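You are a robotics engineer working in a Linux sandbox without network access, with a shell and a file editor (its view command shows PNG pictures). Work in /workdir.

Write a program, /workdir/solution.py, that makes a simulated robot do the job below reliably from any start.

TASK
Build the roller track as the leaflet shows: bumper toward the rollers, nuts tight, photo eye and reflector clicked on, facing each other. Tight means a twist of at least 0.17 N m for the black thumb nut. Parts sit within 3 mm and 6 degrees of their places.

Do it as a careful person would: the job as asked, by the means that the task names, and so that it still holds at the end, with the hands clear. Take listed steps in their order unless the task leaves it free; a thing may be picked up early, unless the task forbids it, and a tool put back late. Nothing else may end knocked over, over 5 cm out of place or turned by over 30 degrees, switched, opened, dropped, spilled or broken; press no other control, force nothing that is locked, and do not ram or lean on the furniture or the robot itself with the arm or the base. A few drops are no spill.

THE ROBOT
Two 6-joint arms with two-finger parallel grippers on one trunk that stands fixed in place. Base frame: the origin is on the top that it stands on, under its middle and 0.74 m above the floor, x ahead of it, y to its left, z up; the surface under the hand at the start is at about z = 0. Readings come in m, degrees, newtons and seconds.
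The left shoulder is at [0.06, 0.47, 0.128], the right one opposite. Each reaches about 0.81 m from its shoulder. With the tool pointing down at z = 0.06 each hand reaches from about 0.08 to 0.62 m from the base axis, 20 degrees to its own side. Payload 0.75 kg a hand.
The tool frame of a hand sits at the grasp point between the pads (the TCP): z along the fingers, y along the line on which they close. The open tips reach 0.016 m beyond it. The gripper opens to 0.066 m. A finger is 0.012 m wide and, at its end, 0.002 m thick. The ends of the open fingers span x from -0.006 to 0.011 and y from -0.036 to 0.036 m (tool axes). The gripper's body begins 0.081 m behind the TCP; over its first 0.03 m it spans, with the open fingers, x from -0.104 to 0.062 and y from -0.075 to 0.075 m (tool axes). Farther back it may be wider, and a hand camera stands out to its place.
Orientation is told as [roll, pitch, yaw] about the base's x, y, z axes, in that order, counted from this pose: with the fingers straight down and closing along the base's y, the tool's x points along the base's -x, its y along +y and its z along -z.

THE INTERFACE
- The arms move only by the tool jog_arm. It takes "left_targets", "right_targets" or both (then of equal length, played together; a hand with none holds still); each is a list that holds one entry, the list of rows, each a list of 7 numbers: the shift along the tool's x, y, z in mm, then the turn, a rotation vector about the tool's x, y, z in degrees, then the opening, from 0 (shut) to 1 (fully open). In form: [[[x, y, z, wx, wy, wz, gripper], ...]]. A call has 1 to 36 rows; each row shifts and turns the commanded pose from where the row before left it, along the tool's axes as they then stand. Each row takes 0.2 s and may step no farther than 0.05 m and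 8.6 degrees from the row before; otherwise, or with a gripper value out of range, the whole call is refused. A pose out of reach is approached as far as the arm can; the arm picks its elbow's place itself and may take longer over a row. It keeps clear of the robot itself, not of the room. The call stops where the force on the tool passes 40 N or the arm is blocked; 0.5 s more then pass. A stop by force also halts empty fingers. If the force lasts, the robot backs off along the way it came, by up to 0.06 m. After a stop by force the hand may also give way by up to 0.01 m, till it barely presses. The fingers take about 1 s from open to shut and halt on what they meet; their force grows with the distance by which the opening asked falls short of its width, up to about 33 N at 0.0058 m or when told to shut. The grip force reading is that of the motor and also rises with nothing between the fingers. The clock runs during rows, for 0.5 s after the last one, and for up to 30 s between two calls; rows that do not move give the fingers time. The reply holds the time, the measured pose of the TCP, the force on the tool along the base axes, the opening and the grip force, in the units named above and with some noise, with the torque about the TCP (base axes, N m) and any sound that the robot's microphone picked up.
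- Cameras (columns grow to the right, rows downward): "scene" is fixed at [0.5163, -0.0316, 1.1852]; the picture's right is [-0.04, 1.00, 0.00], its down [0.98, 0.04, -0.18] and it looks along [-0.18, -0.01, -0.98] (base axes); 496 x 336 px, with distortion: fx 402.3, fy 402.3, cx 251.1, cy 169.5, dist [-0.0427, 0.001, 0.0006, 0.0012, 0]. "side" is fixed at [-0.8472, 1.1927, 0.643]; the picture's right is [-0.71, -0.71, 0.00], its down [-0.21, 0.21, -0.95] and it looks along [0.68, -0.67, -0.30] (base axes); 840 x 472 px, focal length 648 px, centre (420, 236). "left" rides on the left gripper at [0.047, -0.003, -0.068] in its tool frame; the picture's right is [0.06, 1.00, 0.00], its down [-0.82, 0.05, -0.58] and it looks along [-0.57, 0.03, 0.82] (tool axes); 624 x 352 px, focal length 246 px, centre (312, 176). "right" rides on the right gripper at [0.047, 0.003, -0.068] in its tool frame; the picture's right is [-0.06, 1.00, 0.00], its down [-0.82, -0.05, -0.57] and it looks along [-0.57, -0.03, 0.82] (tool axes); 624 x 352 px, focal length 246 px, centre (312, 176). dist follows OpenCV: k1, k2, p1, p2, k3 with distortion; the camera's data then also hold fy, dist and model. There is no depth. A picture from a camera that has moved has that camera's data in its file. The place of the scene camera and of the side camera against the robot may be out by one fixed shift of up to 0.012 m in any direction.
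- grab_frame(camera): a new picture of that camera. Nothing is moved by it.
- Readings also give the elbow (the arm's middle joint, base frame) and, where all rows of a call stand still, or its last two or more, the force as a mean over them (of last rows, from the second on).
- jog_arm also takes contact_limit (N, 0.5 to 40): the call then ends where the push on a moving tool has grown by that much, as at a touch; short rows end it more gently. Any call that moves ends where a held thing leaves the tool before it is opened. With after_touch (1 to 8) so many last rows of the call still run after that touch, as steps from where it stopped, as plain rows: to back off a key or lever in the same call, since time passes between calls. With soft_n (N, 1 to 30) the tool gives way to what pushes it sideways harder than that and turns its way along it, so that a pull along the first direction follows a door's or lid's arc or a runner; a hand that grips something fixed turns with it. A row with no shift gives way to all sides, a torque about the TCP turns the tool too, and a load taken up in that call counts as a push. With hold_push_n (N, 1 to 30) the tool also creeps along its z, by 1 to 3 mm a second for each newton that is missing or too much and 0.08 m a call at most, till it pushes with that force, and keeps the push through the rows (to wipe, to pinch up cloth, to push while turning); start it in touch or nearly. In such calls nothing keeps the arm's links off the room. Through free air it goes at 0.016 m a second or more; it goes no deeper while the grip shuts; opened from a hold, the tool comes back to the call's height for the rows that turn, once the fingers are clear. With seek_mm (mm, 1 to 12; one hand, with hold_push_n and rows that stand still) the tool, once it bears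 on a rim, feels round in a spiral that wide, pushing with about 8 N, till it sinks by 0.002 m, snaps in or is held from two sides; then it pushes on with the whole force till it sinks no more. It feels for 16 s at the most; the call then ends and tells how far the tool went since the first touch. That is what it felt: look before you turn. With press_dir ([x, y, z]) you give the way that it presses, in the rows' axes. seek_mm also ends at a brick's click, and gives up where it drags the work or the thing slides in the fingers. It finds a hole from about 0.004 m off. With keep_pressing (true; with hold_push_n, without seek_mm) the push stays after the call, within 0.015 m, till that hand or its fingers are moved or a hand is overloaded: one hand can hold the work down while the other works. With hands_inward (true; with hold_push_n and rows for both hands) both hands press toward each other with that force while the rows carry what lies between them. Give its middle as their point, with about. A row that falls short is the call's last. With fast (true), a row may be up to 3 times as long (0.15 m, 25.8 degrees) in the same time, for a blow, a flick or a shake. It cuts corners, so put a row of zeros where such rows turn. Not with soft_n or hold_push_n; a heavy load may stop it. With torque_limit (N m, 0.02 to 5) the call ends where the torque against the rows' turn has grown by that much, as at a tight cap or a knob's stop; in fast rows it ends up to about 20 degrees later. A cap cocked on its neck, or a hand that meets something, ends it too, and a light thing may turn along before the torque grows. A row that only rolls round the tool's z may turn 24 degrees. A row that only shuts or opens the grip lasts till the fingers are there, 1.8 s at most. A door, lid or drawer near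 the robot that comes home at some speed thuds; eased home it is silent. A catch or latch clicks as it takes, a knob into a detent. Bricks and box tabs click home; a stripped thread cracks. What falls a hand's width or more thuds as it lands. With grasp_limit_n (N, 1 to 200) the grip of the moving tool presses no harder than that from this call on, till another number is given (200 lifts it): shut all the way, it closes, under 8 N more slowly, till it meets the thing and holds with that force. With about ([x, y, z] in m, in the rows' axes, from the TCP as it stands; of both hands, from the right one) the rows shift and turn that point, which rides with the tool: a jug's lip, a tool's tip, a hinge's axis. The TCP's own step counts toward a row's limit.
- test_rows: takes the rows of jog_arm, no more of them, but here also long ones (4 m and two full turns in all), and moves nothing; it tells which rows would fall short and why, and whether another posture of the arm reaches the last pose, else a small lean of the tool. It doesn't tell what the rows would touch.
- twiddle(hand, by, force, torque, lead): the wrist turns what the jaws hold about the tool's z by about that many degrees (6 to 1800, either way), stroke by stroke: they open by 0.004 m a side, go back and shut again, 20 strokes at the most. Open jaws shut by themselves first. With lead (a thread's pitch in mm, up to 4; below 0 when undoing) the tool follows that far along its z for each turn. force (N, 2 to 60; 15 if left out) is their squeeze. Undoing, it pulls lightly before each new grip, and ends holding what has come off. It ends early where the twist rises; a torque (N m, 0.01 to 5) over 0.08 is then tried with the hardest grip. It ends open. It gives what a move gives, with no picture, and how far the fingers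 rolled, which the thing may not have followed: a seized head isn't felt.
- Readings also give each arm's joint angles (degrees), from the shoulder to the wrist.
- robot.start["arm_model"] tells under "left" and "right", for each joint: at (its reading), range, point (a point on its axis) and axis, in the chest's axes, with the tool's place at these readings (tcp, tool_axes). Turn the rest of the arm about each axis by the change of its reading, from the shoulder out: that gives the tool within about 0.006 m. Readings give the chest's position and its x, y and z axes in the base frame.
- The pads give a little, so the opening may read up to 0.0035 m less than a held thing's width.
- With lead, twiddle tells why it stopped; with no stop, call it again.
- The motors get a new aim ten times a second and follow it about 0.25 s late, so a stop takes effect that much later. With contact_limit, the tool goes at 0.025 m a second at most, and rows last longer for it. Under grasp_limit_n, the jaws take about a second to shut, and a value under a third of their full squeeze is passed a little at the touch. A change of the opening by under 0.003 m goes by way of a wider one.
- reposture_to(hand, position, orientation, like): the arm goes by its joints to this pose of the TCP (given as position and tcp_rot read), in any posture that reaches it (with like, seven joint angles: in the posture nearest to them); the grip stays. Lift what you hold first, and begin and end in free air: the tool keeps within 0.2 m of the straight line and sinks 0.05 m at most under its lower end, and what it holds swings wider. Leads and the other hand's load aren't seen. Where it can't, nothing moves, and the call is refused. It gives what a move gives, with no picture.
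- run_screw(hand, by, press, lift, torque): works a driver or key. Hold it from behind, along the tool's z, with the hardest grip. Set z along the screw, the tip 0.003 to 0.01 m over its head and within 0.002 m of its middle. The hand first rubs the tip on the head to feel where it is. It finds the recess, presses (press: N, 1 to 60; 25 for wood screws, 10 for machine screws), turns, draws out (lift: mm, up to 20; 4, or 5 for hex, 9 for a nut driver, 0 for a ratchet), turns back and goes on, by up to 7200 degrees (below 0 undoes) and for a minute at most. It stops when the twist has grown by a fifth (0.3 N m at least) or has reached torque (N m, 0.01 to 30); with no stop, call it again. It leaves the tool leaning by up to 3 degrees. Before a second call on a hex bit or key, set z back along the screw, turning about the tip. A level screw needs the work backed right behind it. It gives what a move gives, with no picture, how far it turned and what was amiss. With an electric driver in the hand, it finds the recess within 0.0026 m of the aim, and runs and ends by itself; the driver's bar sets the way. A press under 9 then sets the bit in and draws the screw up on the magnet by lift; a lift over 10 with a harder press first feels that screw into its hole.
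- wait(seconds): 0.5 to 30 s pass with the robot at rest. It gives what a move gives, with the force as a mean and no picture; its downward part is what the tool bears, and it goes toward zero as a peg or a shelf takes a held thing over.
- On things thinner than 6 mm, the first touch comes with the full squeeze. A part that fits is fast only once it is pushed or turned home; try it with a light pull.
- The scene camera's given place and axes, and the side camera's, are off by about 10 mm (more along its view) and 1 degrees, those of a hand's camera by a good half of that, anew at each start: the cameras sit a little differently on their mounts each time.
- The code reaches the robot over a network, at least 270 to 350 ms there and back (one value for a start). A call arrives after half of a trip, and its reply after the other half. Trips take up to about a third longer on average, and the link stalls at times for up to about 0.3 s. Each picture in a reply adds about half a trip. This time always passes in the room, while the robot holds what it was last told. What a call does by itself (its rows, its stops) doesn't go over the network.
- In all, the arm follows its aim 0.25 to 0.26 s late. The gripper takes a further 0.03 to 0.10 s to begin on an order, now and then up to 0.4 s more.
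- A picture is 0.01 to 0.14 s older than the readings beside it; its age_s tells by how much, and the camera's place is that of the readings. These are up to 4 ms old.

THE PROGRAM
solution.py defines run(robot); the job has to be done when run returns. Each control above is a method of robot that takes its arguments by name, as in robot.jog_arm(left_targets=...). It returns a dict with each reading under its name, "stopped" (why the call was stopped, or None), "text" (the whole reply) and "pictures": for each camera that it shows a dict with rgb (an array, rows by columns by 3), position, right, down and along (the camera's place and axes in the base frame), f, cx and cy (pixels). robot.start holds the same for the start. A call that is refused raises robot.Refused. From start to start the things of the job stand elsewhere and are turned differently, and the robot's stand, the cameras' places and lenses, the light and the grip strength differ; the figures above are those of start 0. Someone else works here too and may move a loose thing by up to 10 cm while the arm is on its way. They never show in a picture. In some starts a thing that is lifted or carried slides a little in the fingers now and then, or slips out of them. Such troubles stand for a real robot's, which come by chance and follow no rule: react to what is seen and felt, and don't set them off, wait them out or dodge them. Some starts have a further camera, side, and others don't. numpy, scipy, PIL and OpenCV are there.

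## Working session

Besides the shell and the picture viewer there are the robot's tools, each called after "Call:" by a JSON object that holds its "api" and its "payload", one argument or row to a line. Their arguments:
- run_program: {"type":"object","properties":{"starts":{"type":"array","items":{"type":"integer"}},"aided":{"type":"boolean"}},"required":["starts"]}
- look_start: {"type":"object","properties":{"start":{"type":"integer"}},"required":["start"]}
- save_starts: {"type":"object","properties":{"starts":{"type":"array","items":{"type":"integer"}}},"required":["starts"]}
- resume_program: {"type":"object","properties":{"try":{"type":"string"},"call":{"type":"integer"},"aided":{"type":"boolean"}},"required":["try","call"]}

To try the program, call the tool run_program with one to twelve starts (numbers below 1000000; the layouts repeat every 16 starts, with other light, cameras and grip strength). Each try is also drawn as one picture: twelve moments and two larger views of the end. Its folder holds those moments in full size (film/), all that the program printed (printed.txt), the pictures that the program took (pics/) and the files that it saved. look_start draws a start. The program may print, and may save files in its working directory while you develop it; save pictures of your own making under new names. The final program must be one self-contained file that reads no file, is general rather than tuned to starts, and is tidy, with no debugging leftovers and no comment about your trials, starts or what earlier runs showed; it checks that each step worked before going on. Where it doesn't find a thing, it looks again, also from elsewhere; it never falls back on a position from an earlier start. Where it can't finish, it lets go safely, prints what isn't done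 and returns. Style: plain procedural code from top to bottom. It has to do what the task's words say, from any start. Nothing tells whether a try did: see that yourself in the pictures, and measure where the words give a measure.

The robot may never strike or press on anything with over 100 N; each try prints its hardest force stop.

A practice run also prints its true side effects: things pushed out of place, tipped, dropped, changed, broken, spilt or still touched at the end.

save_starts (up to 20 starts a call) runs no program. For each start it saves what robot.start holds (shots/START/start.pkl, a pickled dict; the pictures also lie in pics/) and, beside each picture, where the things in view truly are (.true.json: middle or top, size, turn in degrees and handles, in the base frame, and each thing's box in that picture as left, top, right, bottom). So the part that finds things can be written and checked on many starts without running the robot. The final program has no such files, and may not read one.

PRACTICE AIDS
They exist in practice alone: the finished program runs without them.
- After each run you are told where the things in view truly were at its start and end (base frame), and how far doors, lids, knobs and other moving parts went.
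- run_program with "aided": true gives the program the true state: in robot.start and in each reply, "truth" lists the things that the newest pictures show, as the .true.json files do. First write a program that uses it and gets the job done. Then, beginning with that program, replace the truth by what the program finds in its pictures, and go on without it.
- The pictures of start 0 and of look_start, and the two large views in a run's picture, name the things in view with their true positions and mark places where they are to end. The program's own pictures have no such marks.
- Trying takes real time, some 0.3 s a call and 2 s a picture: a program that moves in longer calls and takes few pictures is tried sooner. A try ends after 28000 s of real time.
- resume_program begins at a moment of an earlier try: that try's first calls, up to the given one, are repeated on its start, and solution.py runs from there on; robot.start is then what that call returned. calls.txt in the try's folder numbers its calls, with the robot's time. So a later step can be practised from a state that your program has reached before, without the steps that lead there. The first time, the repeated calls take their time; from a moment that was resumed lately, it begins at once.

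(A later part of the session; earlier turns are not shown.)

Call:
{"api": "run_program", "payload": {
  "starts": [100,101,102,103,104,105,106,107,108,109],
  "aided": false
}}

```text
start 100: the program ran to its end; ended at 2040 s after 950 calls; force stops 0; side effects: none; picture: runs/024_start100/film.png
truly, at the start (base frame, m): roller track bed middle [0.265, -0.066, 0.033], turned -90.0 degrees; white bearing strip middle [0.306, 0.251, 0.018], turned -1.0 degrees; teal guide rail middle [0.307, 0.341, 0.014], turned -1.0 degrees; white bearing strip middle [0.382, 0.438, 0.01], turned 1.0 degrees; teal guide rail middle [0.234, 0.382, 0.006], turned 180.0 degrees; steel roller middle [-0.015, -0.223, 0.01], turned -172.0 degrees; steel roller middle [0.327, -0.587, 0.01], turned -122.0 degrees; steel roller middle [0.428, -0.036, 0.01], turned -19.0 degrees; steel roller middle [0.321, -0.344, 0.018], turned 0.0 degrees; steel roller middle [0.359, -0.344, 0.018], turned 0.0 degrees; steel roller middle [0.435, -0.344, 0.018], turned 0.0 degrees; orange brake roller middle [0.245, -0.344, 0.018], turned 0.0 degrees; orange brake roller middle [0.397, -0.344, 0.018], turned 0.0 degrees; yellow end stop middle [0.371, 0.155, 0.034], turned -91.0 degrees; black thumb nut middle [0.281, -0.49, 0.008], turned -73.0 degrees; black thumb nut middle [0.213, -0.45, 0.015], turned 141.0 degrees
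truly, at the end (base frame, m): roller track bed middle [0.265, -0.066, 0.033], turned -90.0 degrees; white bearing strip middle [0.201, -0.051, 0.028], turned -90.0 degrees; teal guide rail middle [0.33, -0.052, 0.044], turned -90.0 degrees; white bearing strip middle [0.331, -0.051, 0.028], turned -90.0 degrees; teal guide rail middle [0.2, -0.052, 0.044], turned 90.0 degrees; steel roller middle [0.265, -0.103, 0.03], turned 90.0 degrees; steel roller middle [0.266, 0.072, 0.03], turned 90.0 degrees; steel roller middle [0.266, -0.068, 0.03], turned -90.0 degrees; steel roller middle [0.265, 0.001, 0.03], turned -90.0 degrees; steel roller middle [0.265, 0.037, 0.03], turned -90.0 degrees; steel roller middle [0.265, -0.034, 0.03], turned -90.0 degrees; orange brake roller middle [0.266, -0.174, 0.03], turned 90.0 degrees; orange brake roller middle [0.265, -0.139, 0.03], turned -90.0 degrees; yellow end stop middle [0.265, -0.21, 0.036], turned -90.0 degrees; black thumb nut middle [0.33, -0.157, 0.056], turned -152.0 degrees; black thumb nut middle [0.2, 0.053, 0.056], turned 62.0 degrees

start 101: the program ran to its end; ended at 1335 s after 571 calls; force stops 0; side effects: none; picture: runs/024_start101/film.png
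truly, at the start (base frame, m): roller track bed middle [0.312, -0.023, 0.033], turned -88.0 degrees; white bearing strip middle [0.351, 0.325, 0.018], turned -3.0 degrees; teal guide rail middle [0.357, 0.483, 0.011], turned 147.0 degrees; white bearing strip middle [0.349, 0.28, 0.018], turned -3.0 degrees; teal guide rail middle [0.104, 0.238, 0.006], turned -96.0 degrees; steel roller middle [0.15, 0.007, 0.01], turned 1.0 degrees; steel roller middle [0.257, -0.294, 0.018], turned 0.0 degrees; steel roller middle [0.382, -0.497, 0.01], turned -64.0 degrees; steel roller middle [0.114, -0.32, 0.01], turned -137.0 degrees; steel roller middle [0.409, -0.294, 0.018], turned 0.0 degrees; steel roller middle [0.487, 0.065, 0.01], turned -169.0 degrees; orange brake roller middle [0.65, -0.432, 0.01], turned -13.0 degrees; orange brake roller middle [0.447, -0.294, 0.018], turned 0.0 degrees; yellow end stop middle [0.411, 0.226, 0.034], turned -93.0 degrees; black thumb nut middle [0.311, -0.227, 0.015], turned -53.0 degrees; black thumb nut middle [0.22, -0.443, 0.011], turned -8.0 degrees
truly, at the end (base frame, m): roller track bed middle [0.312, -0.023, 0.033], turned -88.0 degrees; white bearing strip middle [0.246, -0.012, 0.028], turned -88.0 degrees; teal guide rail middle [0.377, -0.009, 0.044], turned 92.0 degrees; white bearing strip middle [0.377, -0.008, 0.028], turned 92.0 degrees; teal guide rail middle [0.246, -0.012, 0.044], turned -88.0 degrees; steel roller middle [0.308, 0.112, 0.03], turned -88.0 degrees; steel roller middle [0.309, 0.078, 0.03], turned -88.0 degrees; steel roller middle [0.312, 0.008, 0.03], turned -88.0 degrees; steel roller middle [0.312, -0.027, 0.03], turned -88.0 degrees; steel roller middle [0.309, 0.043, 0.03], turned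 92.0 degrees; steel roller middle [0.312, -0.062, 0.03], turned -88.0 degrees; orange brake roller middle [0.316, -0.132, 0.03], turned 92.0 degrees; orange brake roller middle [0.314, -0.098, 0.03], turned 92.0 degrees; yellow end stop middle [0.316, -0.168, 0.036], turned -88.0 degrees; black thumb nut middle [0.31, -0.227, 0.015], turned -53.0 degrees; black thumb nut middle [0.22, -0.443, 0.011], turned -8.0 degrees

start 102: the program ran to its end; ended at 1285 s after 602 calls; force stops 0; side effects: track rail is still touched; picture: runs/024_start102/film.png
truly, at the start (base frame, m): roller track bed middle [0.338, 0.04, 0.033], turned 5.0 degrees; white bearing strip middle [0.352, 0.313, 0.018], turned 0.0 degrees; teal guide rail middle [0.352, 0.403, 0.014], turned 0.0 degrees; white bearing strip middle [0.402, 0.271, 0.018], turned 1.0 degrees; teal guide rail middle [0.352, 0.358, 0.014], turned 0.0 degrees; steel roller middle [0.066, -0.235, 0.01], turned -11.0 degrees; steel roller middle [0.26, -0.278, 0.018], turned 1.0 degrees; steel roller middle [0.25, -0.497, 0.01], turned -92.0 degrees; steel roller middle [0.147, -0.244, 0.01], turned 18.0 degrees; steel roller middle [0.412, -0.277, 0.018], turned 1.0 degrees; steel roller middle [0.488, -0.276, 0.018], turned 1.0 degrees; orange brake roller middle [0.298, -0.278, 0.018], turned 1.0 degrees; orange brake roller middle [0.45, -0.276, 0.018], turned 1.0 degrees; yellow end stop middle [0.418, 0.218, 0.034], turned -90.0 degrees; black thumb nut middle [0.372, -0.475, 0.007], turned 65.0 degrees; black thumb nut middle [0.494, -0.371, 0.015], turned 79.0 degrees
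truly, at the end (base frame, m): roller track bed middle [0.338, 0.04, 0.033], turned 5.0 degrees; white bearing strip middle [0.331, -0.026, 0.028], turned -175.0 degrees; teal guide rail middle [0.245, 0.474, 0.261], turned 1.0 degrees; white bearing strip middle [0.32, 0.103, 0.028], turned -175.0 degrees; teal guide rail middle [0.331, -0.026, 0.044], turned -175.0 degrees; steel roller middle [0.238, 0.031, 0.03], turned -175.0 degrees; steel roller middle [0.308, 0.038, 0.03], turned -175.0 degrees; steel roller middle [0.204, 0.029, 0.03], turned -175.0 degrees; steel roller middle [0.274, 0.035, 0.03], turned -175.0 degrees; steel roller middle [0.378, 0.044, 0.03], turned -175.0 degrees; steel roller middle [0.343, 0.041, 0.03], turned -175.0 degrees; orange brake roller middle [0.413, 0.047, 0.03], turned -175.0 degrees; orange brake roller middle [0.447, 0.05, 0.03], turned -175.0 degrees; yellow end stop middle [0.482, 0.052, 0.036], turned 5.0 degrees; black thumb nut middle [0.372, -0.475, 0.007], turned 65.0 degrees; black thumb nut middle [0.493, -0.371, 0.015], turned 79.0 degrees

start 103: the program ran to its end; ended at 1819 s after 882 calls; force stops 0; side effects: none; picture: runs/024_start103/film.png
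truly, at the start (base frame, m): roller track bed middle [0.256, 0.045, 0.033], turned -87.0 degrees; white bearing strip middle [0.306, 0.387, 0.018], turned 4.0 degrees; teal guide rail middle [0.346, 0.545, 0.011], turned -159.0 degrees; white bearing strip middle [0.308, 0.35, 0.018], turned 2.0 degrees; teal guide rail middle [0.305, 0.44, 0.014], turned 2.0 degrees; steel roller middle [0.135, -0.318, 0.016], turned 101.0 degrees; steel roller middle [0.249, -0.451, 0.01], turned 178.0 degrees; steel roller middle [0.21, -0.212, 0.019], turned -169.0 degrees; steel roller middle [0.321, -0.244, 0.018], turned 0.0 degrees; steel roller middle [0.414, -0.455, 0.01], turned -90.0 degrees; steel roller middle [0.435, -0.244, 0.018], turned 0.0 degrees; orange brake roller middle [-0.01, -0.19, 0.01], turned 39.0 degrees; orange brake roller middle [0.397, -0.244, 0.018], turned 0.0 degrees; yellow end stop middle [0.375, 0.302, 0.034], turned -88.0 degrees; black thumb nut middle [0.092, -0.102, 0.007], turned 40.0 degrees; black thumb nut middle [0.267, -0.32, 0.015], turned -34.0 degrees
truly, at the end (base frame, m): roller track bed middle [0.255, 0.045, 0.033], turned -87.0 degrees; white bearing strip middle [0.19, 0.055, 0.028], turned -87.0 degrees; teal guide rail middle [0.19, 0.055, 0.044], turned 93.0 degrees; white bearing strip middle [0.32, 0.061, 0.028], turned -87.0 degrees; teal guide rail middle [0.32, 0.062, 0.044], turned -88.0 degrees; steel roller middle [0.251, 0.111, 0.03], turned -87.0 degrees; steel roller middle [0.254, 0.076, 0.03], turned -87.0 degrees; steel roller middle [0.256, 0.041, 0.03], turned 93.0 degrees; steel roller middle [0.247, 0.18, 0.03], turned 93.0 degrees; steel roller middle [0.258, 0.006, 0.03], turned -87.0 degrees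; steel roller middle [0.25, 0.145, 0.03], turned 93.0 degrees; orange brake roller middle [0.261, -0.064, 0.03], turned -87.0 degrees; orange brake roller middle [0.259, -0.029, 0.03], turned 93.0 degrees; yellow end stop middle [0.263, -0.101, 0.036], turned -87.0 degrees; black thumb nut middle [0.324, -0.043, 0.056], turned 38.0 degrees; black thumb nut middle [0.185, 0.161, 0.056], turned 129.0 degrees

start 104: the program ran to its end; ended at 3301 s after 1428 calls; force stops 0; side effects: none; picture: runs/024_start104/film.png
truly, at the start (base frame, m): roller track bed middle [0.297, -0.017, 0.033], turned -88.0 degrees; white bearing strip middle [0.349, 0.307, 0.018], turned 1.0 degrees; teal guide rail middle [0.314, 0.478, 0.006], turned -168.0 degrees; white bearing strip middle [0.35, 0.262, 0.018], turned 1.0 degrees; teal guide rail middle [0.302, 0.371, 0.014], turned -8.0 degrees; steel roller middle [0.296, -0.511, 0.01], turned -5.0 degrees; steel roller middle [0.064, -0.26, 0.01], turned 152.0 degrees; steel roller middle [0.333, -0.294, 0.018], turned 0.0 degrees; steel roller middle [0.371, -0.294, 0.018], turned 0.0 degrees; steel roller middle [0.406, -0.522, 0.01], turned 113.0 degrees; steel roller middle [0.639, -0.39, 0.01], turned -87.0 degrees; orange brake roller middle [0.138, -0.215, 0.01], turned -180.0 degrees; orange brake roller middle [0.447, -0.294, 0.018], turned 0.0 degrees; yellow end stop middle [0.417, 0.214, 0.034], turned -89.0 degrees; black thumb nut middle [0.256, -0.349, 0.015], turned -53.0 degrees; black thumb nut middle [0.481, -0.132, 0.007], turned -21.0 degrees
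truly, at the end (base frame, m): roller track bed middle [0.297, -0.017, 0.033], turned -88.0 degrees; white bearing strip middle [0.362, -0.001, 0.028], turned -88.0 degrees; teal guide rail middle [0.231, -0.006, 0.044], turned 92.0 degrees; white bearing strip middle [0.231, -0.005, 0.028], turned -88.0 degrees; teal guide rail middle [0.361, -0.002, 0.044], turned -88.0 degrees; steel roller middle [0.293, 0.049, 0.03], turned -89.0 degrees; steel roller middle [0.297, -0.02, 0.03], turned 91.0 degrees; steel roller middle [0.295, 0.085, 0.03], turned 91.0 degrees; steel roller middle [0.291, 0.12, 0.03], turned 91.0 degrees; steel roller middle [0.296, 0.015, 0.03], turned 92.0 degrees; steel roller middle [0.296, -0.055, 0.03], turned -89.0 degrees; orange brake roller middle [0.3, -0.125, 0.03], turned -88.0 degrees; orange brake roller middle [0.297, -0.09, 0.03], turned -88.0 degrees; yellow end stop middle [0.302, -0.162, 0.036], turned -88.0 degrees; black thumb nut middle [0.228, 0.1, 0.056], turned -151.0 degrees; black thumb nut middle [0.364, -0.106, 0.056], turned 131.0 degrees
S.get('limit',1e9): raise Exception('dev time limit')
                                    ^^^^^^^^^^^^^^^^^^^^^^^^^^^^^^^^^
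Exception: dev time limit

start 105: the program ran to its end; ended at 1955 s after 899 calls; force stops 0; side effects: none; picture: runs/024_start105/film.png
truly, at the start (base frame, m): roller track bed middle [0.303, -0.006, 0.033], turned -91.0 degrees; white bearing strip middle [0.352, 0.313, 0.018], turned 0.0 degrees; teal guide rail middle [0.352, 0.403, 0.014], turned 0.0 degrees; white bearing strip middle [0.412, 0.498, 0.01], turned 6.0 degrees; teal guide rail middle [0.352, 0.358, 0.014], turned 0.0 degrees; steel roller middle [0.096, -0.187, 0.01], turned 40.0 degrees; steel roller middle [0.25, -0.462, 0.015], turned -166.0 degrees; steel roller middle [0.387, -0.479, 0.01], turned -78.0 degrees; steel roller middle [0.371, -0.294, 0.018], turned 0.0 degrees; steel roller middle [0.409, -0.294, 0.018], turned 0.0 degrees; steel roller middle [0.485, -0.294, 0.018], turned 0.0 degrees; orange brake roller middle [0.295, -0.294, 0.018], turned 0.0 degrees; orange brake roller middle [0.438, -0.41, 0.018], turned 87.0 degrees; yellow end stop middle [0.418, 0.218, 0.034], turned -90.0 degrees; black thumb nut middle [0.245, -0.323, 0.015], turned -102.0 degrees; black thumb nut middle [0.622, -0.332, 0.007], turned -167.0 degrees
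truly, at the end (base frame, m): roller track bed middle [0.303, -0.006, 0.033], turned -91.0 degrees; white bearing strip middle [0.369, 0.007, 0.028], turned 88.0 degrees; teal guide rail middle [0.369, 0.006, 0.044], turned 88.0 degrees; white bearing strip middle [0.239, 0.01, 0.028], turned -91.0 degrees; teal guide rail middle [0.238, 0.009, 0.044], turned -92.0 degrees; steel roller middle [0.306, 0.096, 0.03], turned -91.0 degrees; steel roller middle [0.306, 0.131, 0.03], turned -91.0 degrees; steel roller middle [0.302, -0.044, 0.03], turned 88.0 degrees; steel roller middle [0.305, 0.026, 0.03], turned -91.0 degrees; steel roller middle [0.305, 0.061, 0.03], turned 89.0 degrees; steel roller middle [0.303, -0.009, 0.03], turned -91.0 degrees; orange brake roller middle [0.302, -0.079, 0.03], turned -91.0 degrees; orange brake roller middle [0.3, -0.114, 0.03], turned -92.0 degrees; yellow end stop middle [0.3, -0.151, 0.036], turned -91.0 degrees; black thumb nut middle [0.236, -0.096, 0.056], turned -132.0 degrees; black thumb nut middle [0.241, 0.114, 0.056], turned -123.0 degrees

start 106: the program ran to its end; ended at 1991 s after 942 calls; force stops 0; side effects: none; picture: runs/024_start106/film.png
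truly, at the start (base frame, m): roller track bed middle [0.312, -0.061, 0.033], turned -92.0 degrees; white bearing strip middle [0.432, 0.275, 0.018], turned 171.0 degrees; teal guide rail middle [0.358, 0.445, 0.006], turned -25.0 degrees; white bearing strip middle [0.352, 0.218, 0.018], turned 0.0 degrees; teal guide rail middle [0.17, 0.087, 0.006], turned 90.0 degrees; steel roller middle [0.219, -0.344, 0.018], turned 0.0 degrees; steel roller middle [0.616, -0.493, 0.01], turned -95.0 degrees; steel roller middle [0.101, -0.3, 0.01], turned 175.0 degrees; steel roller middle [0.371, -0.344, 0.018], turned 0.0 degrees; steel roller middle [0.409, -0.344, 0.018], turned 0.0 degrees; steel roller middle [0.485, -0.344, 0.018], turned 0.0 degrees; orange brake roller middle [0.295, -0.344, 0.018], turned 0.0 degrees; orange brake roller middle [0.447, -0.344, 0.018], turned 0.0 degrees; yellow end stop middle [0.418, 0.168, 0.034], turned -90.0 degrees; black thumb nut middle [0.616, -0.298, 0.007], turned -20.0 degrees; black thumb nut middle [0.294, -0.513, 0.007], turned -101.0 degrees
truly, at the end (base frame, m): roller track bed middle [0.311, -0.062, 0.033], turned -92.0 degrees; white bearing strip middle [0.377, -0.051, 0.028], turned -92.0 degrees; teal guide rail middle [0.247, -0.046, 0.044], turned -92.0 degrees; white bearing strip middle [0.247, -0.046, 0.028], turned -92.0 degrees; teal guide rail middle [0.376, -0.051, 0.044], turned 88.0 degrees; steel roller middle [0.315, 0.039, 0.03], turned -92.0 degrees; steel roller middle [0.311, -0.065, 0.03], turned -92.0 degrees; steel roller middle [0.309, -0.101, 0.03], turned -92.0 degrees; steel roller middle [0.315, 0.075, 0.03], turned 88.0 degrees; steel roller middle [0.312, -0.031, 0.03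], turned -92.0 degrees; steel roller middle [0.313, 0.004, 0.03], turned 88.0 degrees; orange brake roller middle [0.307, -0.17, 0.03], turned 88.0 degrees; orange brake roller middle [0.308, -0.135, 0.03], turned 88.0 degrees; yellow end stop middle [0.305, -0.206, 0.036], turned -92.0 degrees; black thumb nut middle [0.25, 0.059, 0.056], turned -44.0 degrees; black thumb nut middle [0.373, -0.155, 0.056], turned 114.0 degrees

start 107: the program ran to its end; ended at 2008 s after 905 calls; force stops 0; side effects: none; picture: runs/024_start107/film.png
truly, at the start (base frame, m): roller track bed middle [0.317, -0.03, 0.033], turned -90.0 degrees; white bearing strip middle [0.352, 0.313, 0.018], turned 0.0 degrees; teal guide rail middle [0.352, 0.403, 0.014], turned 0.0 degrees; white bearing strip middle [0.352, 0.268, 0.018], turned 0.0 degrees; teal guide rail middle [0.3, 0.505, 0.006], turned 158.0 degrees; steel roller middle [0.218, -0.392, 0.018], turned -1.0 degrees; steel roller middle [0.133, -0.164, 0.01], turned -168.0 degrees; steel roller middle [0.333, -0.294, 0.018], turned 0.0 degrees; steel roller middle [0.371, -0.294, 0.018], turned 0.0 degrees; steel roller middle [0.536, -0.205, 0.01], turned -173.0 degrees; steel roller middle [0.491, -0.463, 0.015], turned 172.0 degrees; orange brake roller middle [0.295, -0.294, 0.018], turned 0.0 degrees; orange brake roller middle [0.447, -0.294, 0.018], turned 0.0 degrees; yellow end stop middle [0.418, 0.218, 0.034], turned -90.0 degrees; black thumb nut middle [0.334, -0.46, 0.007], turned 145.0 degrees; black thumb nut middle [0.563, -0.276, 0.007], turned -126.0 degrees
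truly, at the end (base frame, m): roller track bed middle [0.316, -0.03, 0.033], turned -89.0 degrees; white bearing strip middle [0.382, -0.016, 0.028], turned 91.0 degrees; teal guide rail middle [0.382, -0.016, 0.044], turned 91.0 degrees; white bearing strip middle [0.251, -0.017, 0.028], turned -89.0 degrees; teal guide rail middle [0.252, -0.017, 0.044], turned 91.0 degrees; steel roller middle [0.318, 0.001, 0.03], turned 91.0 degrees; steel roller middle [0.318, -0.034, 0.03], turned 91.0 degrees; steel roller middle [0.316, 0.035, 0.03], turned -89.0 degrees; steel roller middle [0.316, 0.106, 0.03], turned 91.0 degrees; steel roller middle [0.319, -0.069, 0.03], turned 91.0 degrees; steel roller middle [0.315, 0.071, 0.03], turned -89.0 degrees; orange brake roller middle [0.32, -0.138, 0.03], turned 91.0 degrees; orange brake roller middle [0.319, -0.104, 0.03], turned -89.0 degrees; yellow end stop middle [0.317, -0.174, 0.036], turned -89.0 degrees; black thumb nut middle [0.382, -0.12, 0.056], turned -103.0 degrees; black thumb nut middle [0.38, 0.09, 0.056], turned -105.0 degrees

start 108: the program ran to its end; ended at 2070 s after 992 calls; force stops 0; side effects: none; picture: runs/024_start108/film.png
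truly, at the start (base frame, m): roller track bed middle [0.23, -0.063, 0.033], turned 4.0 degrees; white bearing strip middle [0.304, 0.314, 0.018], turned 5.0 degrees; teal guide rail middle [0.297, 0.403, 0.014], turned 5.0 degrees; white bearing strip middle [0.308, 0.269, 0.018], turned 5.0 degrees; teal guide rail middle [0.301, 0.359, 0.014], turned 5.0 degrees; steel roller middle [0.175, -0.3, 0.015], turned 129.0 degrees; steel roller middle [0.103, -0.232, 0.01], turned 98.0 degrees; steel roller middle [0.333, -0.294, 0.018], turned 0.0 degrees; steel roller middle [0.371, -0.294, 0.018], turned 0.0 degrees; steel roller middle [0.281, -0.518, 0.01], turned 63.0 degrees; steel roller middle [0.643, -0.363, 0.01], turned 144.0 degrees; orange brake roller middle [0.295, -0.294, 0.018], turned 0.0 degrees; orange brake roller middle [0.447, -0.294, 0.018], turned 0.0 degrees; yellow end stop middle [0.378, 0.224, 0.034], turned -85.0 degrees; black thumb nut middle [0.234, -0.398, 0.015], turned -142.0 degrees; black thumb nut middle [0.39, -0.541, 0.007], turned -127.0 degrees
truly, at the end (base frame, m): roller track bed middle [0.229, -0.066, 0.033], turned 4.0 degrees; white bearing strip middle [0.221, -0.132, 0.028], turned 4.0 degrees; teal guide rail middle [0.212, -0.003, 0.044], turned -176.0 degrees; white bearing strip middle [0.211, -0.002, 0.028], turned 4.0 degrees; teal guide rail middle [0.22, -0.132, 0.044], turned 4.0 degrees; steel roller middle [0.234, -0.066, 0.03], turned -176.0 degrees; steel roller middle [0.269, -0.063, 0.03], turned 4.0 degrees; steel roller middle [0.164, -0.071, 0.03], turned -176.0 degrees; steel roller middle [0.128, -0.073, 0.03], turned -176.0 degrees; steel roller middle [0.199, -0.068, 0.03], turned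 -176.0 degrees; steel roller middle [0.094, -0.075, 0.03], turned -175.0 degrees; orange brake roller middle [0.304, -0.061, 0.03], turned -176.0 degrees; orange brake roller middle [0.339, -0.057, 0.03], turned -176.0 degrees; yellow end stop middle [0.375, -0.056, 0.036], turned 4.0 degrees; black thumb nut middle [0.106, -0.01, 0.056], turned -160.0 degrees; black thumb nut middle [0.325, -0.124, 0.056], turned 150.0 degrees

start 109: the program ran to its end; ended at 1941 s after 954 calls; force stops 0; side effects: none; picture: runs/024_start109/film.png
truly, at the start (base frame, m): roller track bed middle [0.314, -0.009, 0.033], turned -90.0 degrees; white bearing strip middle [0.352, 0.313, 0.018], turned 0.0 degrees; teal guide rail middle [0.381, 0.497, 0.006], turned -13.0 degrees; white bearing strip middle [0.352, 0.268, 0.018], turned 0.0 degrees; teal guide rail middle [0.352, 0.358, 0.014], turned 0.0 degrees; steel roller middle [0.116, -0.314, 0.01], turned -149.0 degrees; steel roller middle [0.082, -0.187, 0.01], turned 106.0 degrees; steel roller middle [0.333, -0.294, 0.018], turned 0.0 degrees; steel roller middle [0.371, -0.294, 0.018], turned 0.0 degrees; steel roller middle [0.409, -0.294, 0.018], turned 0.0 degrees; steel roller middle [0.407, -0.517, 0.01], turned 122.0 degrees; orange brake roller middle [0.472, -0.058, 0.01], turned 172.0 degrees; orange brake roller middle [0.447, -0.294, 0.018], turned 0.0 degrees; yellow end stop middle [0.418, 0.218, 0.034], turned -90.0 degrees; black thumb nut middle [0.239, -0.416, 0.015], turned 25.0 degrees; black thumb nut middle [0.258, -0.304, 0.015], turned -70.0 degrees
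truly, at the end (base frame, m): roller track bed middle [0.313, -0.009, 0.033], turned -90.0 degrees; white bearing strip middle [0.379, 0.004, 0.028], turned 90.0 degrees; teal guide rail middle [0.249, 0.004, 0.044], turned -90.0 degrees; white bearing strip middle [0.249, 0.005, 0.028], turned -91.0 degrees; teal guide rail middle [0.379, 0.004, 0.044], turned 89.0 degrees; steel roller middle [0.313, -0.047, 0.03], turned -90.0 degrees; steel roller middle [0.315, 0.058, 0.03], turned -90.0 degrees; steel roller middle [0.315, 0.093, 0.03], turned -90.0 degrees; steel roller middle [0.313, -0.013, 0.03], turned -90.0 degrees; steel roller middle [0.315, 0.023, 0.03], turned -90.0 degrees; steel roller middle [0.316, 0.127, 0.03], turned -90.0 degrees; orange brake roller middle [0.314, -0.117, 0.03], turned 90.0 degrees; orange brake roller middle [0.313, -0.083, 0.03], turned -90.0 degrees; yellow end stop middle [0.311, -0.154, 0.036], turned -90.0 degrees; black thumb nut middle [0.249, 0.11, 0.056], turned -140.0 degrees; black thumb nut middle [0.247, -0.1, 0.056], turned 152.0 degrees
```

```bash
cd /workdir; for s in 100 101 102 103 104 105 106 107 108 109; do echo "== $s"; grep -h "DROP\|PRINT\|FAILED\|CRASH\|STRAY" runs/024_start$s/log.txt | cut -c1-190 | head -50; done
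```

```text
== 100
[411 907s] PRINT fit the rail: the left hand does not come to its place
[462 1046s] PRINT fit the nut: the fingers missed the nut
[470 1069s] PRINT fit the nut: the nut is not where it was
[950 2040s] PRINT The roller track is built.
== 101
[419 946s] PRINT fit the nut: the right arm does not get there
[424 959s] PRINT fit the nut: the right arm does not get there
[429 972s] PRINT fit the nut: the right arm does not get there
[434 985s] PRINT fit the nut: the right arm does not get there
[439 998s] PRINT fit the nut: the right arm does not get there
[444 1011s] PRINT fit the nut: the right arm does not get there
[449 1024s] PRINT fit the nut: the right arm does not get there
[454 1037s] PRINT fit the nut: the right arm does not get there
[459 1050s] PRINT fit the nut: the right arm does not get there
[464 1062s] PRINT fit the nut: the right arm does not get there
[466 1066s] FAILED fit the nut
[471 1080s] PRINT fit the nut: the right arm does not get there
[476 1093s] PRINT fit the nut: the right arm does not get there
[481 1106s] PRINT fit the nut: the right arm does not get there
[486 1119s] PRINT fit the nut: the right arm does not get there
[491 1132s] PRINT fit the nut: the right arm does not get there
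[496 1145s] PRINT fit the nut: the right arm does not get there
[501 1158s] PRINT fit the nut: the right arm does not get there
[506 1171s] PRINT fit the nut: the right arm does not get there
[511 1184s] PRINT fit the nut: the right arm does not get there
[516 1196s] PRINT fit the nut: the right arm does not get there
[518 1199s] FAILED fit the nut
[523 1214s] PRINT fit the nut: the right arm does not get there
[528 1226s] PRINT fit the nut: the right arm does not get there
[533 1239s] PRINT fit the nut: the right arm does not get there
[538 1252s] PRINT fit the nut: the right arm does not get there
[543 1265s] PRINT fit the nut: the right arm does not get there
[548 1278s] PRINT fit the nut: the right arm does not get there
[553 1291s] PRINT fit the nut: the right arm does not get there
[558 1304s] PRINT fit the nut: the right arm does not get there
[563 1316s] PRINT fit the nut: the right arm does not get there
[568 1329s] PRINT fit the nut: the right arm does not get there
[570 1332s] FAILED fit the nut
[571 1335s] PRINT Not done: fit the nut; fit the nut; fit the reflector; fit the photo eye
== 102
[400 872s] PRINT fit the rail: the rail does not sit in its place
[422 915s] PRINT fit the rail: the rail does not sit in its place
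[459 998s] PRINT fit the rail: the rail does not sit in its place
[481 1042s] PRINT fit the rail: the rail does not sit in its place
[508 1102s] PRINT fit the rail: the rail does not sit in its place
[555 1188s] PRINT fit the rail: the rail does not go in
[597 1263s] PRINT fit the rail: the rail does not go in
[598 1265s] PRINT fit the rail: the rail cannot be put down
[598 1265s] PRINT fit the rail: the rail cannot be put down
[598 1265s] PRINT fit the rail: the rail cannot be put down
[598 1265s] FAILED fit the rail
[598 1265s] PRINT clear: the rail cannot be put down
[598 1265s] PRINT clear: the rail cannot be put down
[598 1265s] PRINT clear: the rail cannot be put down
[598 1265s] PRINT clear: the rail cannot be put down
[598 1265s] PRINT clear: the rail cannot be put down
[598 1265s] PRINT clear: the rail cannot be put down
[598 1265s] PRINT clear: the rail cannot be put down
[598 1265s] PRINT clear: the rail cannot be put down
[598 1265s] PRINT clear: the rail cannot be put down
[598 1265s] PRINT clear: the rail cannot be put down
[601 1278s] PRINT fit the nut: the rail cannot be put down
[601 1278s] PRINT fit the nut: the rail cannot be put down
[601 1278s] PRINT fit the nut: the rail cannot be put down
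[601 1278s] PRINT fit the nut: the rail cannot be put down
[601 1278s] PRINT fit the nut: the rail cannot be put down
[601 1278s] PRINT fit the nut: the rail cannot be put down
[601 1278s] PRINT fit the nut: the rail cannot be put down
[601 1278s] PRINT fit the nut: the rail cannot be put down
[601 1278s] PRINT fit the nut: the rail cannot be put down
[601 1278s] PRINT fit the nut: the rail cannot be put down
[601 1278s] FAILED fit the nut
[601 1278s] PRINT clear: the rail cannot be put down
[601 1278s] PRINT clear: the rail cannot be put down
[601 1278s] PRINT clear: the rail cannot be put down
[601 1278s] PRINT clear: the rail cannot be put down
[601 1278s] PRINT clear: the rail cannot be put down
[601 1278s] PRINT clear: the rail cannot be put down
[601 1278s] PRINT clear: the rail cannot be put down
[601 1278s] PRINT clear: the rail cannot be put down
[601 1278s] PRINT clear: the rail cannot be put down
[601 1278s] PRINT clear: the rail cannot be put down
[602 1278s] PRINT fit the nut: the rail cannot be put down
[602 1278s] PRINT fit the nut: the rail cannot be put down
[602 1278s] PRINT fit the nut: the rail cannot be put down
[602 1278s] PRINT fit the nut: the rail cannot be put down
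[602 1278s] PRINT fit the nut: the rail cannot be put down
[602 1278s] PRINT fit the nut: the rail cannot be put down
[602 1278s] PRINT fit the nut: the rail cannot be put down
[602 1278s] PRINT fit the nut: the rail cannot be put down
== 103
[139 314s] PRINT fit the steel roller: the fingers missed the steel roller
[882 1819s] PRINT The roller track is built.
== 104
[364 792s] PRINT fit the end stop: the end stop does not go in
[404 859s] PRINT fit the end stop: the end stop does not go in
[411 876s] PRINT fit the end stop: the end stop has to be looked at and taken anew
[671 1438s] PRINT fit the nut: the fingers missed the nut
[680 1464s] PRINT fit the nut: the nut is not where it was
[1041 2211s] PRINT fit the reflector: the reflector does not go home
[1065 2258s] PRINT fit the reflector: the reflector does not sit in its place
[1077 2299s] PRINT fit the reflector: the reflector is not where it was
[1085 2329s] STRAY reflector [334. 502.] 0.0 False 0.02 [334.   502.    12.55] [1. 0. 0.]
[1092 2357s] STRAY reflector [190. 212.] 0.0 False 0.16 [199.5  208.92  22.5 ] [-0.24  0.97 -0.01]
[1099 2378s] STRAY reflector [ 450. -206.] 0.0 False 0.32 [ 461.97 -202.73   12.42] [-0.9   0.44 -0.  ]
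[1106 2402s] PRINT fit the reflector: the reflector is not where it was
[1123 2462s] STRAY reflector [330. 500.] 0.0 False 0.02 [330.   500.    12.55] [1. 0. 0.]
[1130 2489s] STRAY reflector [190. 212.] 0.0 False 0.16 [200.97 207.98  23.51] [-0.34  0.02  0.94]
[1137 2511s] STRAY reflector [ 450. -206.] 0.0 False 0.37 [ 462.17 -203.23   12.14] [-0.88  0.47  0.02]
[1144 2536s] STRAY reflector [382. 482.] 0.0 False 0.02 [382.   482.    12.55] [-1.  0.  0.]
[1151 2564s] STRAY reflector [208. 208.] 0.0 False 0.21 [210.78 189.54   9.8 ] [-0.99 -0.13 -0.04]
[1158 2588s] PRINT fit the reflector: the reflector is not where it was
[1175 2648s] STRAY reflector [332. 502.] 0.0 False 0.02 [332.   502.    12.55] [1. 0. 0.]
[1182 2676s] STRAY reflector [190. 212.] 0.0 False 0.09 [190.  212.   21.7] [0. 0. 1.]
[1188 2696s] STRAY reflector [382. 484.] 0.0 False 0.02 [382.  484.   18.6] [ 0. -1. -0.]
[1194 2716s] STRAY reflector [360. 486.] 0.0 False 0.02 [360.   486.    12.55] [1. 0. 0.]
[1201 2738s] STRAY reflector [ 466. -210.] 0.0 False 0.37 [ 461.38 -203.21   12.54] [-0.88  0.47 -0.01]
[1285 2917s] PRINT fit the reflector: no reflector was found
[1293 2951s] STRAY reflector [332. 500.] 0.0 False 0.02 [332.  500.   21.7] [0. 0. 1.]
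[1300 2979s] STRAY reflector [190. 212.] 0.0 False 0.16 [198.76 209.21  25.57] [-0.25 -0.    0.97]
[1307 3001s] STRAY reflector [ 450. -206.] 0.0 False 0.36 [ 462.29 -203.5    12.3 ] [-0.88 -0.47  0.  ]
[1314 3029s] STRAY reflector [208. 208.] 0.0 False 0.14 [200.88 207.35  23.18] [-0.18 -0.01  0.98]
[1321 3051s] STRAY reflector [ 472. -210.] 0.0 False 0.27 [ 461.47 -199.46   17.83] [-0.36  0.93 -0.02]
[1405 3213s] PRINT fit the reflector: no reflector was found
[1413 3243s] STRAY reflector [328. 504.] 0.0 False 0.03 [328.   504.    12.55] [1. 0. 0.]
[1420 3270s] STRAY reflector [190. 212.] 0.0 False 0.07 [180.55 211.99  19.19] [ 0.28 -0.    0.96]
[1427 3292s] STRAY reflector [ 450. -206.] 0.0 False 0.28 [ 461.28 -202.95   12.69] [-0.89  0.45 -0.07]
== 105
[899 1955s] PRINT The roller track is built.
== 106
[144 330s] PRINT fit the steel roller: the steel roller slipped out of the fingers
[159 368s] PRINT fit the steel roller: the steel roller slipped out of the fingers
[462 1028s] PRINT fit the nut: the nut is not where it was
[942 1991s] PRINT The roller track is built.
== 107
[113 269s] PRINT fit the steel roller: the steel roller slipped out of the fingers
[273 609s] PRINT fit the orange roller: the orange roller slipped out of the fingers
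[383 855s] PRINT fit the rail: the rail slipped out of the fingers
[905 2008s] PRINT The roller track is built.
== 108
[104 270s] PRINT fit the strip: the fingers missed the strip
[111 295s] PRINT fit the strip: the strip is not where it was
[992 2070s] PRINT The roller track is built.
== 109
[954 1941s] PRINT The roller track is built.
```

```bash
cd /workdir && awk -F'[[ ]' '$2>=405 && $2<=432' runs/024_start101/log.txt | cut -c1-260; grep -n "^41[5-9] \|^42[0-4] " runs/024_start101/moves.txt | cut -c1-330
```

```text
[407 904s]   p126 BED m0.54 n1471 [-0.14 -0.16  0.06  0.02 -0.01  0.09] sd [0.4 0.6 0.6 0.3 0.3 0.3] 0.0s
[407 904s] result [ 0.32  0.49  0.43  0.32 -0.16 -0.02] [-1.07  0.12  0.18] 
[407 904s] CHECKPOINT 14
[407 904s] ===== fit the nut cpu 94
[415 929s] INSPECT 0.563536139484741 [-2.81 -1.58  1.27 -2.79  4.29 -0.32] [ 0.01 -0.03  1.  ]
[419 946s]   > jog_arm {} F [-0.6, 1.1, 4.2] M [-0.26, 0.13, 0.03] open 0.0659 0.0 right hand out of reach, approached as far as the arm can: row 19 (row 19: the arm would meet the robot's body; short by 0.023 m and 0.0 degrees)
[419 946s] PRINT fit the nut: the right arm does not get there
[424 959s]   > jog_arm {} F [0.4, 0.0, 4.4] M [-0.16, 0.13, 0.04] open 0.0659 0.0 right hand out of reach, approached as far as the arm can: row 19 (row 19: the arm would meet the robot's body; short by 0.021 m and 0.0 degrees)
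[424 959s] PRINT fit the nut: the right arm does not get there
[429 972s]   > jog_arm {} F [1.1, 0.0, 4.5] M [-0.21, 0.15, 0.03] open 0.0659 0.1 right hand out of reach, approached as far as the arm can: row 19 (row 19: the arm would meet the robot's body; short by 0.022 m and 0.0 degrees)
[429 972s] PRINT fit the nut: the right arm does not get there
274:417 941.1 right follow<travel 45 0 31.6 23.283 93.993 9.84 70.77 -125.479 31.633 23.272 93.8 10.125 70.71 -125.156 56.811 -6.756 130.717 -7.965 65.103 133.775 56.526 -6.946 130.473 -7.874 65.75 133.385 0.001 0.079 -0.01 -0.04 0.018 -0.095 1.7 0.6 3.5
275:419 946.3 right follow<travel 19 0 56.6 -6.945 130.619 -7.924 65.567 133.389 56.787 -6.777 130.712 -7.964 65.145 133.742 38.87 -18.041 136.792 4.539 67.496 39.858 39.001 -20.727 133.391 4.252 73.655 40.107 -0.06 -0.03 -0.075 -0.001 0.202 -0.068 -0.6 1.1 4.2
276:420 947.4 right set_grip<draw_back 1 0 39.001 -20.727 133.391 4.252 73.655 40.107 38.87 -18.041 136.792 4.539 67.496 39.858 38.87 -18.041 136.792 4.539 67.496 39.858 38.918 -20.675 133.409 4.311 73.666 40.001 -0.06 -0.03 -0.075 -0.001 0.202 -0.068 0.3 0.6 4.3
277:421 949.3 right follow<draw_back 5 0 38.918 -20.675 133.409 4.311 73.666 40.001 38.87 -18.041 136.792 4.539 67.496 39.858 38.977 -23.871 126.692 4.057 82.368 40.739 38.774 -24.506 123.711 3.973 87.032 40.682 -0.06 -0.03 -0.075 -0.001 0.202 -0.068 -0.6 2.2 -6.0
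278:422 953.9 right follow<travel 18 0 38.774 -24.506 123.711 3.973 87.032 40.682 38.971 -23.904 122.935 4.048 86.994 40.741 56.915 -6.257 130.784 -7.923 64.965 133.676 56.834 -7.643 130.482 -7.912 65.757 133.602 -0.101 -0.425 -0.074 -0.082 0.154 0.005 -0.6 0.8 4.7
279:424 959.2 right follow<travel 19 0 56.903 -7.512 130.548 -7.947 65.667 133.653 56.938 -6.415 130.644 -7.895 65.279 133.621 38.746 -17.746 136.725 4.574 67.621 39.74 38.434 -21.26 133.702 4.336 73.408 39.839 0.065 -0.327 -0.004 -0.037 0.072 0.051 0.4 0.0 4.4
```

```bash
cd /workdir && awk -F'[[ ]' '$2>=355 && $2<=425' runs/024_start102/log.txt | cut -c1-230
```

```text
[356 781s]   p109 BED m0.53 n508 [-0.21 -0.7  -0.13 -0.06 -0.01  0.02] sd [0.3 0.2 0.5 0.5 0.3 0.1] 0.0s
[358 784s]   p110 BED m0.49 n433 [-0.02  0.36 -0.57 -0.07 -0.   -0.08] sd [0.2 0.3 0.5 0.4 0.3 0.1] 0.0s
[363 790s]   hold_at 5 [-0.2  0.2  0.4]
[363 790s] hover ['left'] [-0.19  0.03 32.02 -0.19  0.26 32.37] 
[365 792s]   p111 BED m0.53 n395 [ 0.03  0.31 -0.35 -0.06 -0.01  0.02] sd [0.2 0.3 0.6 0.5 0.3 0.1] 0.0s
[365 792s] down 28 [ 0.2  -0.4  19.79  0.21  0.09 19.5 ] 
[366 794s] seated 2 [ 0.25 -0.2   1.85  0.25 -0.17  0.48] [  4.9 -10.9  13. ] 
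[370 804s]   p112 BED m0.42 n797 [ 0.33 -0.91  0.36 -0.07 -0.02  0.02] sd [0.3 0.3 0.4 0.3 0.2 0.1] 0.0s
[370 804s] result [ 0.67 -0.71  0.07  0.67 -0.08 -0.02] [ 4.57  0.02 -0.17] 
[370 804s] CHECKPOINT 13
[370 804s] ===== fit the rail cpu 57
[372 809s] PLAN rail left 0.7246065761179257 False False [352.73 399.52  16.12] lean 4.173470468014499 x 3.1999999999936
[374 813s] hold 0.0 30 [-2.47  0.07  1.3 ] 
[376 816s]   hold_at 1 [-1.  -1.  -0.1]
[377 818s] at grip [-1.2   0.96 -0.09 -0.09 -0.03  0.03]
[378 819s] closed 13.0 14
[379 821s] place 1.0186815278282755 30 lean 0.02978794241042382 
[382 832s]   p115 BED m0.48 n566 [-0.17 -0.17  0.59 -0.12 -0.03 -0.06] sd [0.4 0.4 0.5 0.3 0.2 0.2] 0.0s
[384 835s]   p116 BED m0.42 n572 [-0.61  0.19  0.27 -0.04 -0.03  0.04] sd [0.5 0.3 0.5 0.6 0.3 0.2] 0.0s
[387 839s]   hold_at 3 [-0.4  0.4  0.3]
[387 839s] hover ['left'] [-0.38  0.35 31.98 -0.38  0.43 32.29] 
[389 840s]   p117 BED m0.37 n592 [-0.36  0.27 -0.35  0.03  0.01 -0.1 ] sd [0.4 0.2 0.4 0.5 0.4 0.1] 0.0s
[389 840s] down 28 [-0.21 -0.62 25.1  -0.21 -0.85 24.81] 
[391 849s]   p118 BED m0.48 n566 [ 0.01  0.1   0.12 -0.01  0.   -0.04] sd [0.3 0.2 0.4 0.4 0.3 0.1] 0.0s
[391 849s] wiggled 28 [ 0.05 -0.1  20.85  0.05 -0.33 20.32] 
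[392 851s] seated 2 [-0.05 -0.27  0.59 -0.04 -0.47 -0.2 ] [-0.1 -2.  13.4] 
[396 862s]   p119 BED m0.41 n1519 [ 0.39 -0.94  0.42 -0.06  0.02  0.22] sd [0.6 0.8 0.7 0.3 0.4 0.3] 0.1s
[396 862s] result [ 1.37 -1.87 -0.26  1.38  0.23  0.52] [ 6.18 -0.24 -0.56] 
[398 866s]   p120 BED m0.39 n1538 [-0.01  0.11 -0.07  0.02  0.02  0.07] sd [0.3 0.6 0.7 0.3 0.3 0.2] 0.0s
[398 866s] result [ 0.6  -0.56  1.99  0.61 -0.6  -0.04] [ 5.43  0.55 -0.02] 
[400 872s]   p121 BED m0.38 n1590 [-0.18 -0.16  0.22 -0.04  0.01 -0.02] sd [0.3 0.7 0.7 0.3 0.3 0.2] 0.0s
[400 872s] result [ 0.46 -1.63  0.9   0.46 -1.04  0.38] [ 6.51  0.13 -0.17] 
[400 872s] PRINT fit the rail: the rail does not sit in its place
[400 872s] PLAN rail left 1.5860331991543095 False False [318.89  98.5   44.7 ] lean 6.51116778821882 x 3.1999999999936
[402 877s] hold 1.6744939516743247 30 [-0.47 -0.55 -1.03] 
[403 880s]   hold_at 0 [0.5 0.1 1. ]
[404 882s] at grip [-0.4  -0.13 -0.09  0.08  0.07 -0.04]
[405 883s] closed 13.0 14
[406 885s] place 1.3788039665651624 30 lean 0.480366468366436 
[408 887s]   p123 BED m0.44 n506 [ 0.2   0.11  0.17 -0.06 -0.03 -0.21] sd [0.5 0.4 0.5 0.3 0.3 0.2] 0.0s
[410 889s]   p124 BED m0.44 n461 [-0.29 -0.17  0.18 -0.03 -0.06  0.19] sd [0.4 0.2 0.4 0.7 0.3 0.2] 0.0s
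[411 891s]   hold_at 1 [ 0.4 -0.1 -1. ]
[411 891s] hover ['left'] [ 0.38 -0.11 31.19  0.38 -0.13 30.99] 
[413 893s]   p125 BED m0.50 n556 [-0.21  0.3   0.23 -0.02  0.03 -0.1 ] sd [0.3 0.2 0.3 0.4 0.3 0.1] 0.1s
[413 893s] down 28 [ 0.37 -0.29 20.04  0.37 -0.25 20.68] 
[414 896s] seated 2 [ 0.13  0.24  0.59  0.13 -0.19  0.5 ] [ 1.8 -2.4 13.2] 
[418 905s]   p126 BED m0.41 n1519 [ 0.53 -0.84  0.35 -0.06  0.01  0.22] sd [0.6 0.8 0.7 0.3 0.4 0.3] 0.1s
[418 905s] result [ 1.3  -1.79  0.04  1.32  0.37  0.67] [ 6.17 -0.2  -0.58] 
[420 909s]   p127 BED m0.39 n1536 [ 0.    0.31 -0.18  0.04  0.01  0.03] sd [0.3 0.6 0.7 0.3 0.3 0.2] 0.0s
[420 909s] result [ 0.67 -0.29  1.98  0.68 -0.28  0.08] [ 5.19  0.52 -0.03] 
[422 915s]   p128 BED m0.37 n1588 [-0.4   0.08  0.09 -0.    0.03 -0.03] sd [0.4 0.7 0.7 0.3 0.3 0.2] 0.0s
[422 915s] result [ 0.43 -1.81  0.4   0.43 -0.81  0.25] [ 6.55  0.02 -0.27] 
[422 915s] PRINT fit the rail: the rail does not sit in its place
[422 915s] PLAN rail left 1.7877531379232536 False False [319.1   98.34  44.38] lean 6.547031863440899 x -3.1999999999936
[424 923s] hold 0.0 30 [-3.64  1.05  6.91] 
[425 926s]   hold_at 0 [-0.3  1.1 -0.7]
```

```bash
cd /workdir && awk -F'[[ ]' '$2>=423 && $2<=600' runs/024_start102/log.txt | grep -v "BED m" | cut -c1-200 | head -90
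```

```text
[424 923s] hold 0.0 30 [-3.64  1.05  6.91] 
[425 926s]   hold_at 0 [-0.3  1.1 -0.7]
[426 928s] at grip [-0.31 -0.61  0.72 -0.08 -0.13 -0.01]
[427 929s] closed 13.0 14
[428 931s] place 1.9826802383435562 30 lean 0.2700398387285938 
[436 946s]   hold_at 4 [-0.6 -0.3  0.4]
[436 946s] hover ['left'] [-0.67 -0.2  32.39 -0.67  0.17 31.47] 
[438 948s] down 28 [-1.54 -1.93 27.12 -1.9   0.02 15.07] 
[440 956s] wiggled 28 [ 0.44 -1.44 26.78  0.23  0.32 17.67] 
[446 968s]   hold_at 2 [-0.2  0.5  0.2]
[446 968s] hover ['left', 'right'] [-0.13 -0.24 32.37 -0.14  0.52 32.19] 
[449 970s] down 28 [ 0.85 -0.09 19.63  0.83  1.51 21.31] 
[450 973s] seated 2 [ 0.65 -0.22  0.05  0.65  1.78 -0.26] [ 1.3 -2.6  9.9] 
[455 988s] result [ 1.55 -0.06  0.57  1.53 -2.19 -0.23] [-6.02  0.25 -0.57] 
[457 992s] result [ 0.65 -0.42  0.12  0.65 -0.53  1.6 ] [-5.06 -0.4  -0.05] 
[459 998s] result [ 0.44 -0.55  0.64  0.44 -1.65  0.5 ] [-6.03  0.06 -0.3 ] 
[459 998s] PRINT fit the rail: the rail does not sit in its place
[459 998s] PLAN rail left 1.5632532117712297 False False [319.3   98.39  44.64] lean 6.026673741832878 x 3.1999999999936
[461 1006s] hold 0.0 30 [-10.1   -0.1    5.41] 
[462 1009s]   hold_at 0 [-0.5 -0.2  0.5]
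[463 1010s] at grip [-0.54  0.07 -0.07 -0.18 -0.03 -0.11]
[464 1012s] closed 13.0 14
[465 1014s] place 1.1708989516989923 30 lean 0.03345622098464834 
[470 1020s]   hold_at 1 [ 0.5 -0.4 -0. ]
[470 1020s] hover ['left'] [ 0.43 -0.41 31.99  0.43 -0.21 32.42] 
[472 1021s] down 28 [-0.22  0.3  21.18 -0.23  0.07 19.11] 
[473 1024s] seated 2 [-0.67  0.35  1.04 -0.67  0.01  1.28] [ 1.2 -1.8 12.8] 
[477 1033s] result [ 0.63 -0.29  0.19  0.63 -1.43  0.42] [-6.78 -0.05 -0.31] 
[479 1037s] result [ 0.54 -0.2   0.19  0.53 -0.19  1.48] [-5.07 -0.35 -0.01] 
[481 1042s] result [ 0.25 -0.16  0.28  0.25 -0.82  0.53] [-6.4  -0.06 -0.18] 
[481 1042s] PRINT fit the rail: the rail does not sit in its place
[481 1042s] PLAN rail left 1.6577588674925912 False False [319.07  98.59  44.47] lean 6.395593548851454 x -3.1999999999936
[483 1048s] hold 1.2103449120613414 30 [-0.17 -0.56 -0.32] 
[484 1051s]   hold_at 0 [-0.   1.2 -0.5]
[485 1052s] at grip [ 0.14  0.58 -0.15  0.31  0.1   0.02]
[486 1054s] closed 13.0 14
[487 1056s] place 3.2603023028754565 30 lean 0.18421695792965986 
[495 1071s]   hold_at 4 [0.1 0.1 0.4]
[495 1071s] hover ['left'] [ 0.09  0.04 32.42  0.09  0.04 32.32] 
[497 1073s] down 28 [-3.22 -2.32 28.11 -3.22 -0.92 29.25] 
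[499 1081s] wiggled 28 [-3.69 -0.37 18.12 -3.67  0.19 20.71] 
[500 1084s] seated 2 [-3.69 -0.13  0.41 -3.68  0.54  2.17] [-2.1  1.8 16.8] 
[504 1092s] result [ 1.04 -1.73 -0.12  1.05  0.16  0.27] [ 5.98 -0.13 -0.51] 
[506 1096s] result [ 0.58 -0.45  1.5   0.59 -0.38 -0.05] [ 5.19  0.42 -0.04] 
[508 1102s] result [ 0.37 -1.44  0.65  0.37 -0.55  0.25] [ 6.09  0.1  -0.25] 
[508 1102s] PRINT fit the rail: the rail does not sit in its place
[508 1102s] PLAN rail left 1.6410452520066536 False False [319.11  98.3   44.51] lean 6.089006528761161 x 3.1999999999936
[510 1107s] hold 1.384813047857556 30 [-0.28 -0.77 -0.57] 
[512 1111s]   hold_at 1 [0.7 0.5 0.2]
[513 1113s] at grip [ 0.64  0.89 -0.66 -0.09 -0.06 -0.11]
[514 1114s] closed 13.0 14
[515 1116s] place 0.7581952891505135 30 lean 0.3492155969231259 
[524 1132s]   hold_at 5 [-0.8  0.7  0.3]
[524 1132s] hover ['left'] [-0.71  0.45 32.87 -0.71  0.74 32.28] 
[526 1134s] down 28 [ 1.15 -2.49 29.4   1.14 -2.26 27.26] 
[528 1142s] wiggled 28 [-1.42 -4.   29.73 -1.43 -2.18 29.1 ] 
[536 1156s]   hold_at 4 [ 0.5 -0.3  0.8]
[536 1156s] hover ['left', 'right'] [ 0.48 -0.34 32.82  0.48 -0.28 32.55] 
[539 1158s] down 28 [ 1.8  -0.85 28.11  1.8  -0.49 28.05] 
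[542 1167s] wiggled 28 [ 2.67 -3.19 28.11  2.67 -2.39 28.09] 
[548 1174s]   hold_at 3 [-0.1  0.4 -0.1]
[548 1174s] hover ['left', 'right'] [-0.08 -0.03 31.61 -0.08  0.38 31.91] 
[551 1176s] down 28 [ 0.86 -0.67 27.98  0.86 -1.25 27.94] 
[554 1185s] wiggled 28 [ 2.86 -1.9  28.18  2.86 -2.21 28.35] 
[555 1188s] PRINT fit the rail: the rail does not go in
[556 1190s] PLAN rail left 0.6944444444409764 False False [321.39  96.93 126.05] lean 0.7472084082508109 x 3.1999999999936
[556 1190s] place 1.961778115632029 30 lean 5.908340534800734 
[564 1204s]   hold_at 3 [ 0.1 -0.1  0.1]
[564 1204s] hover ['left'] [ 0.05  0.02 31.97  0.05 -0.13 32.06] 
[566 1206s] down 28 [ 0.61 -1.38 29.48  0.61 -1.86 28.13] 
[568 1214s] wiggled 28 [ 1.53  0.79 19.16  1.28 -4.01 28.36] 
[577 1230s]   hold_at 5 [-0.2 -0.  -0.4]
[577 1230s] hover ['left', 'right'] [-0.19 -0.01 31.95 -0.19 -0.03 31.58] 
[580 1232s] down 28 [ 1.02 -0.14 16.99  0.75 -0.46 27.62] 
[583 1240s] wiggled 28 [-1.16  1.7  16.34 -1.55 -1.41 28.85] 
[590 1249s]   hold_at 4 [-0.2 -0.4 -0.5]
[590 1249s] hover ['left', 'right'] [-0.2  -0.08 31.9  -0.2  -0.34 31.48] 
[593 1251s] down 28 [ 0.47 -0.08 28.02  0.47 -0.35 28.37] 
[596 1260s] wiggled 28 [ 1.5  -2.94 27.86  1.5  -1.78 28.8 ] 
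[597 1263s] PRINT fit the rail: the rail does not go in
[598 1265s] PRINT fit the rail: the rail cannot be put down
[598 1265s] PRINT fit the rail: the rail cannot be put down
[598 1265s] PRINT fit the rail: the rail cannot be put down
[598 1265s] FAILED fit the rail
[598 1265s] PRINT clear: the rail cannot be put down
[598 1265s] PRINT clear: the rail cannot be put down
[598 1265s] PRINT clear: the rail cannot be put down
[598 1265s] PRINT clear: the rail cannot be put down
[598 1265s] PRINT clear: the rail cannot be put down
[598 1265s] PRINT clear: the rail cannot be put down
```

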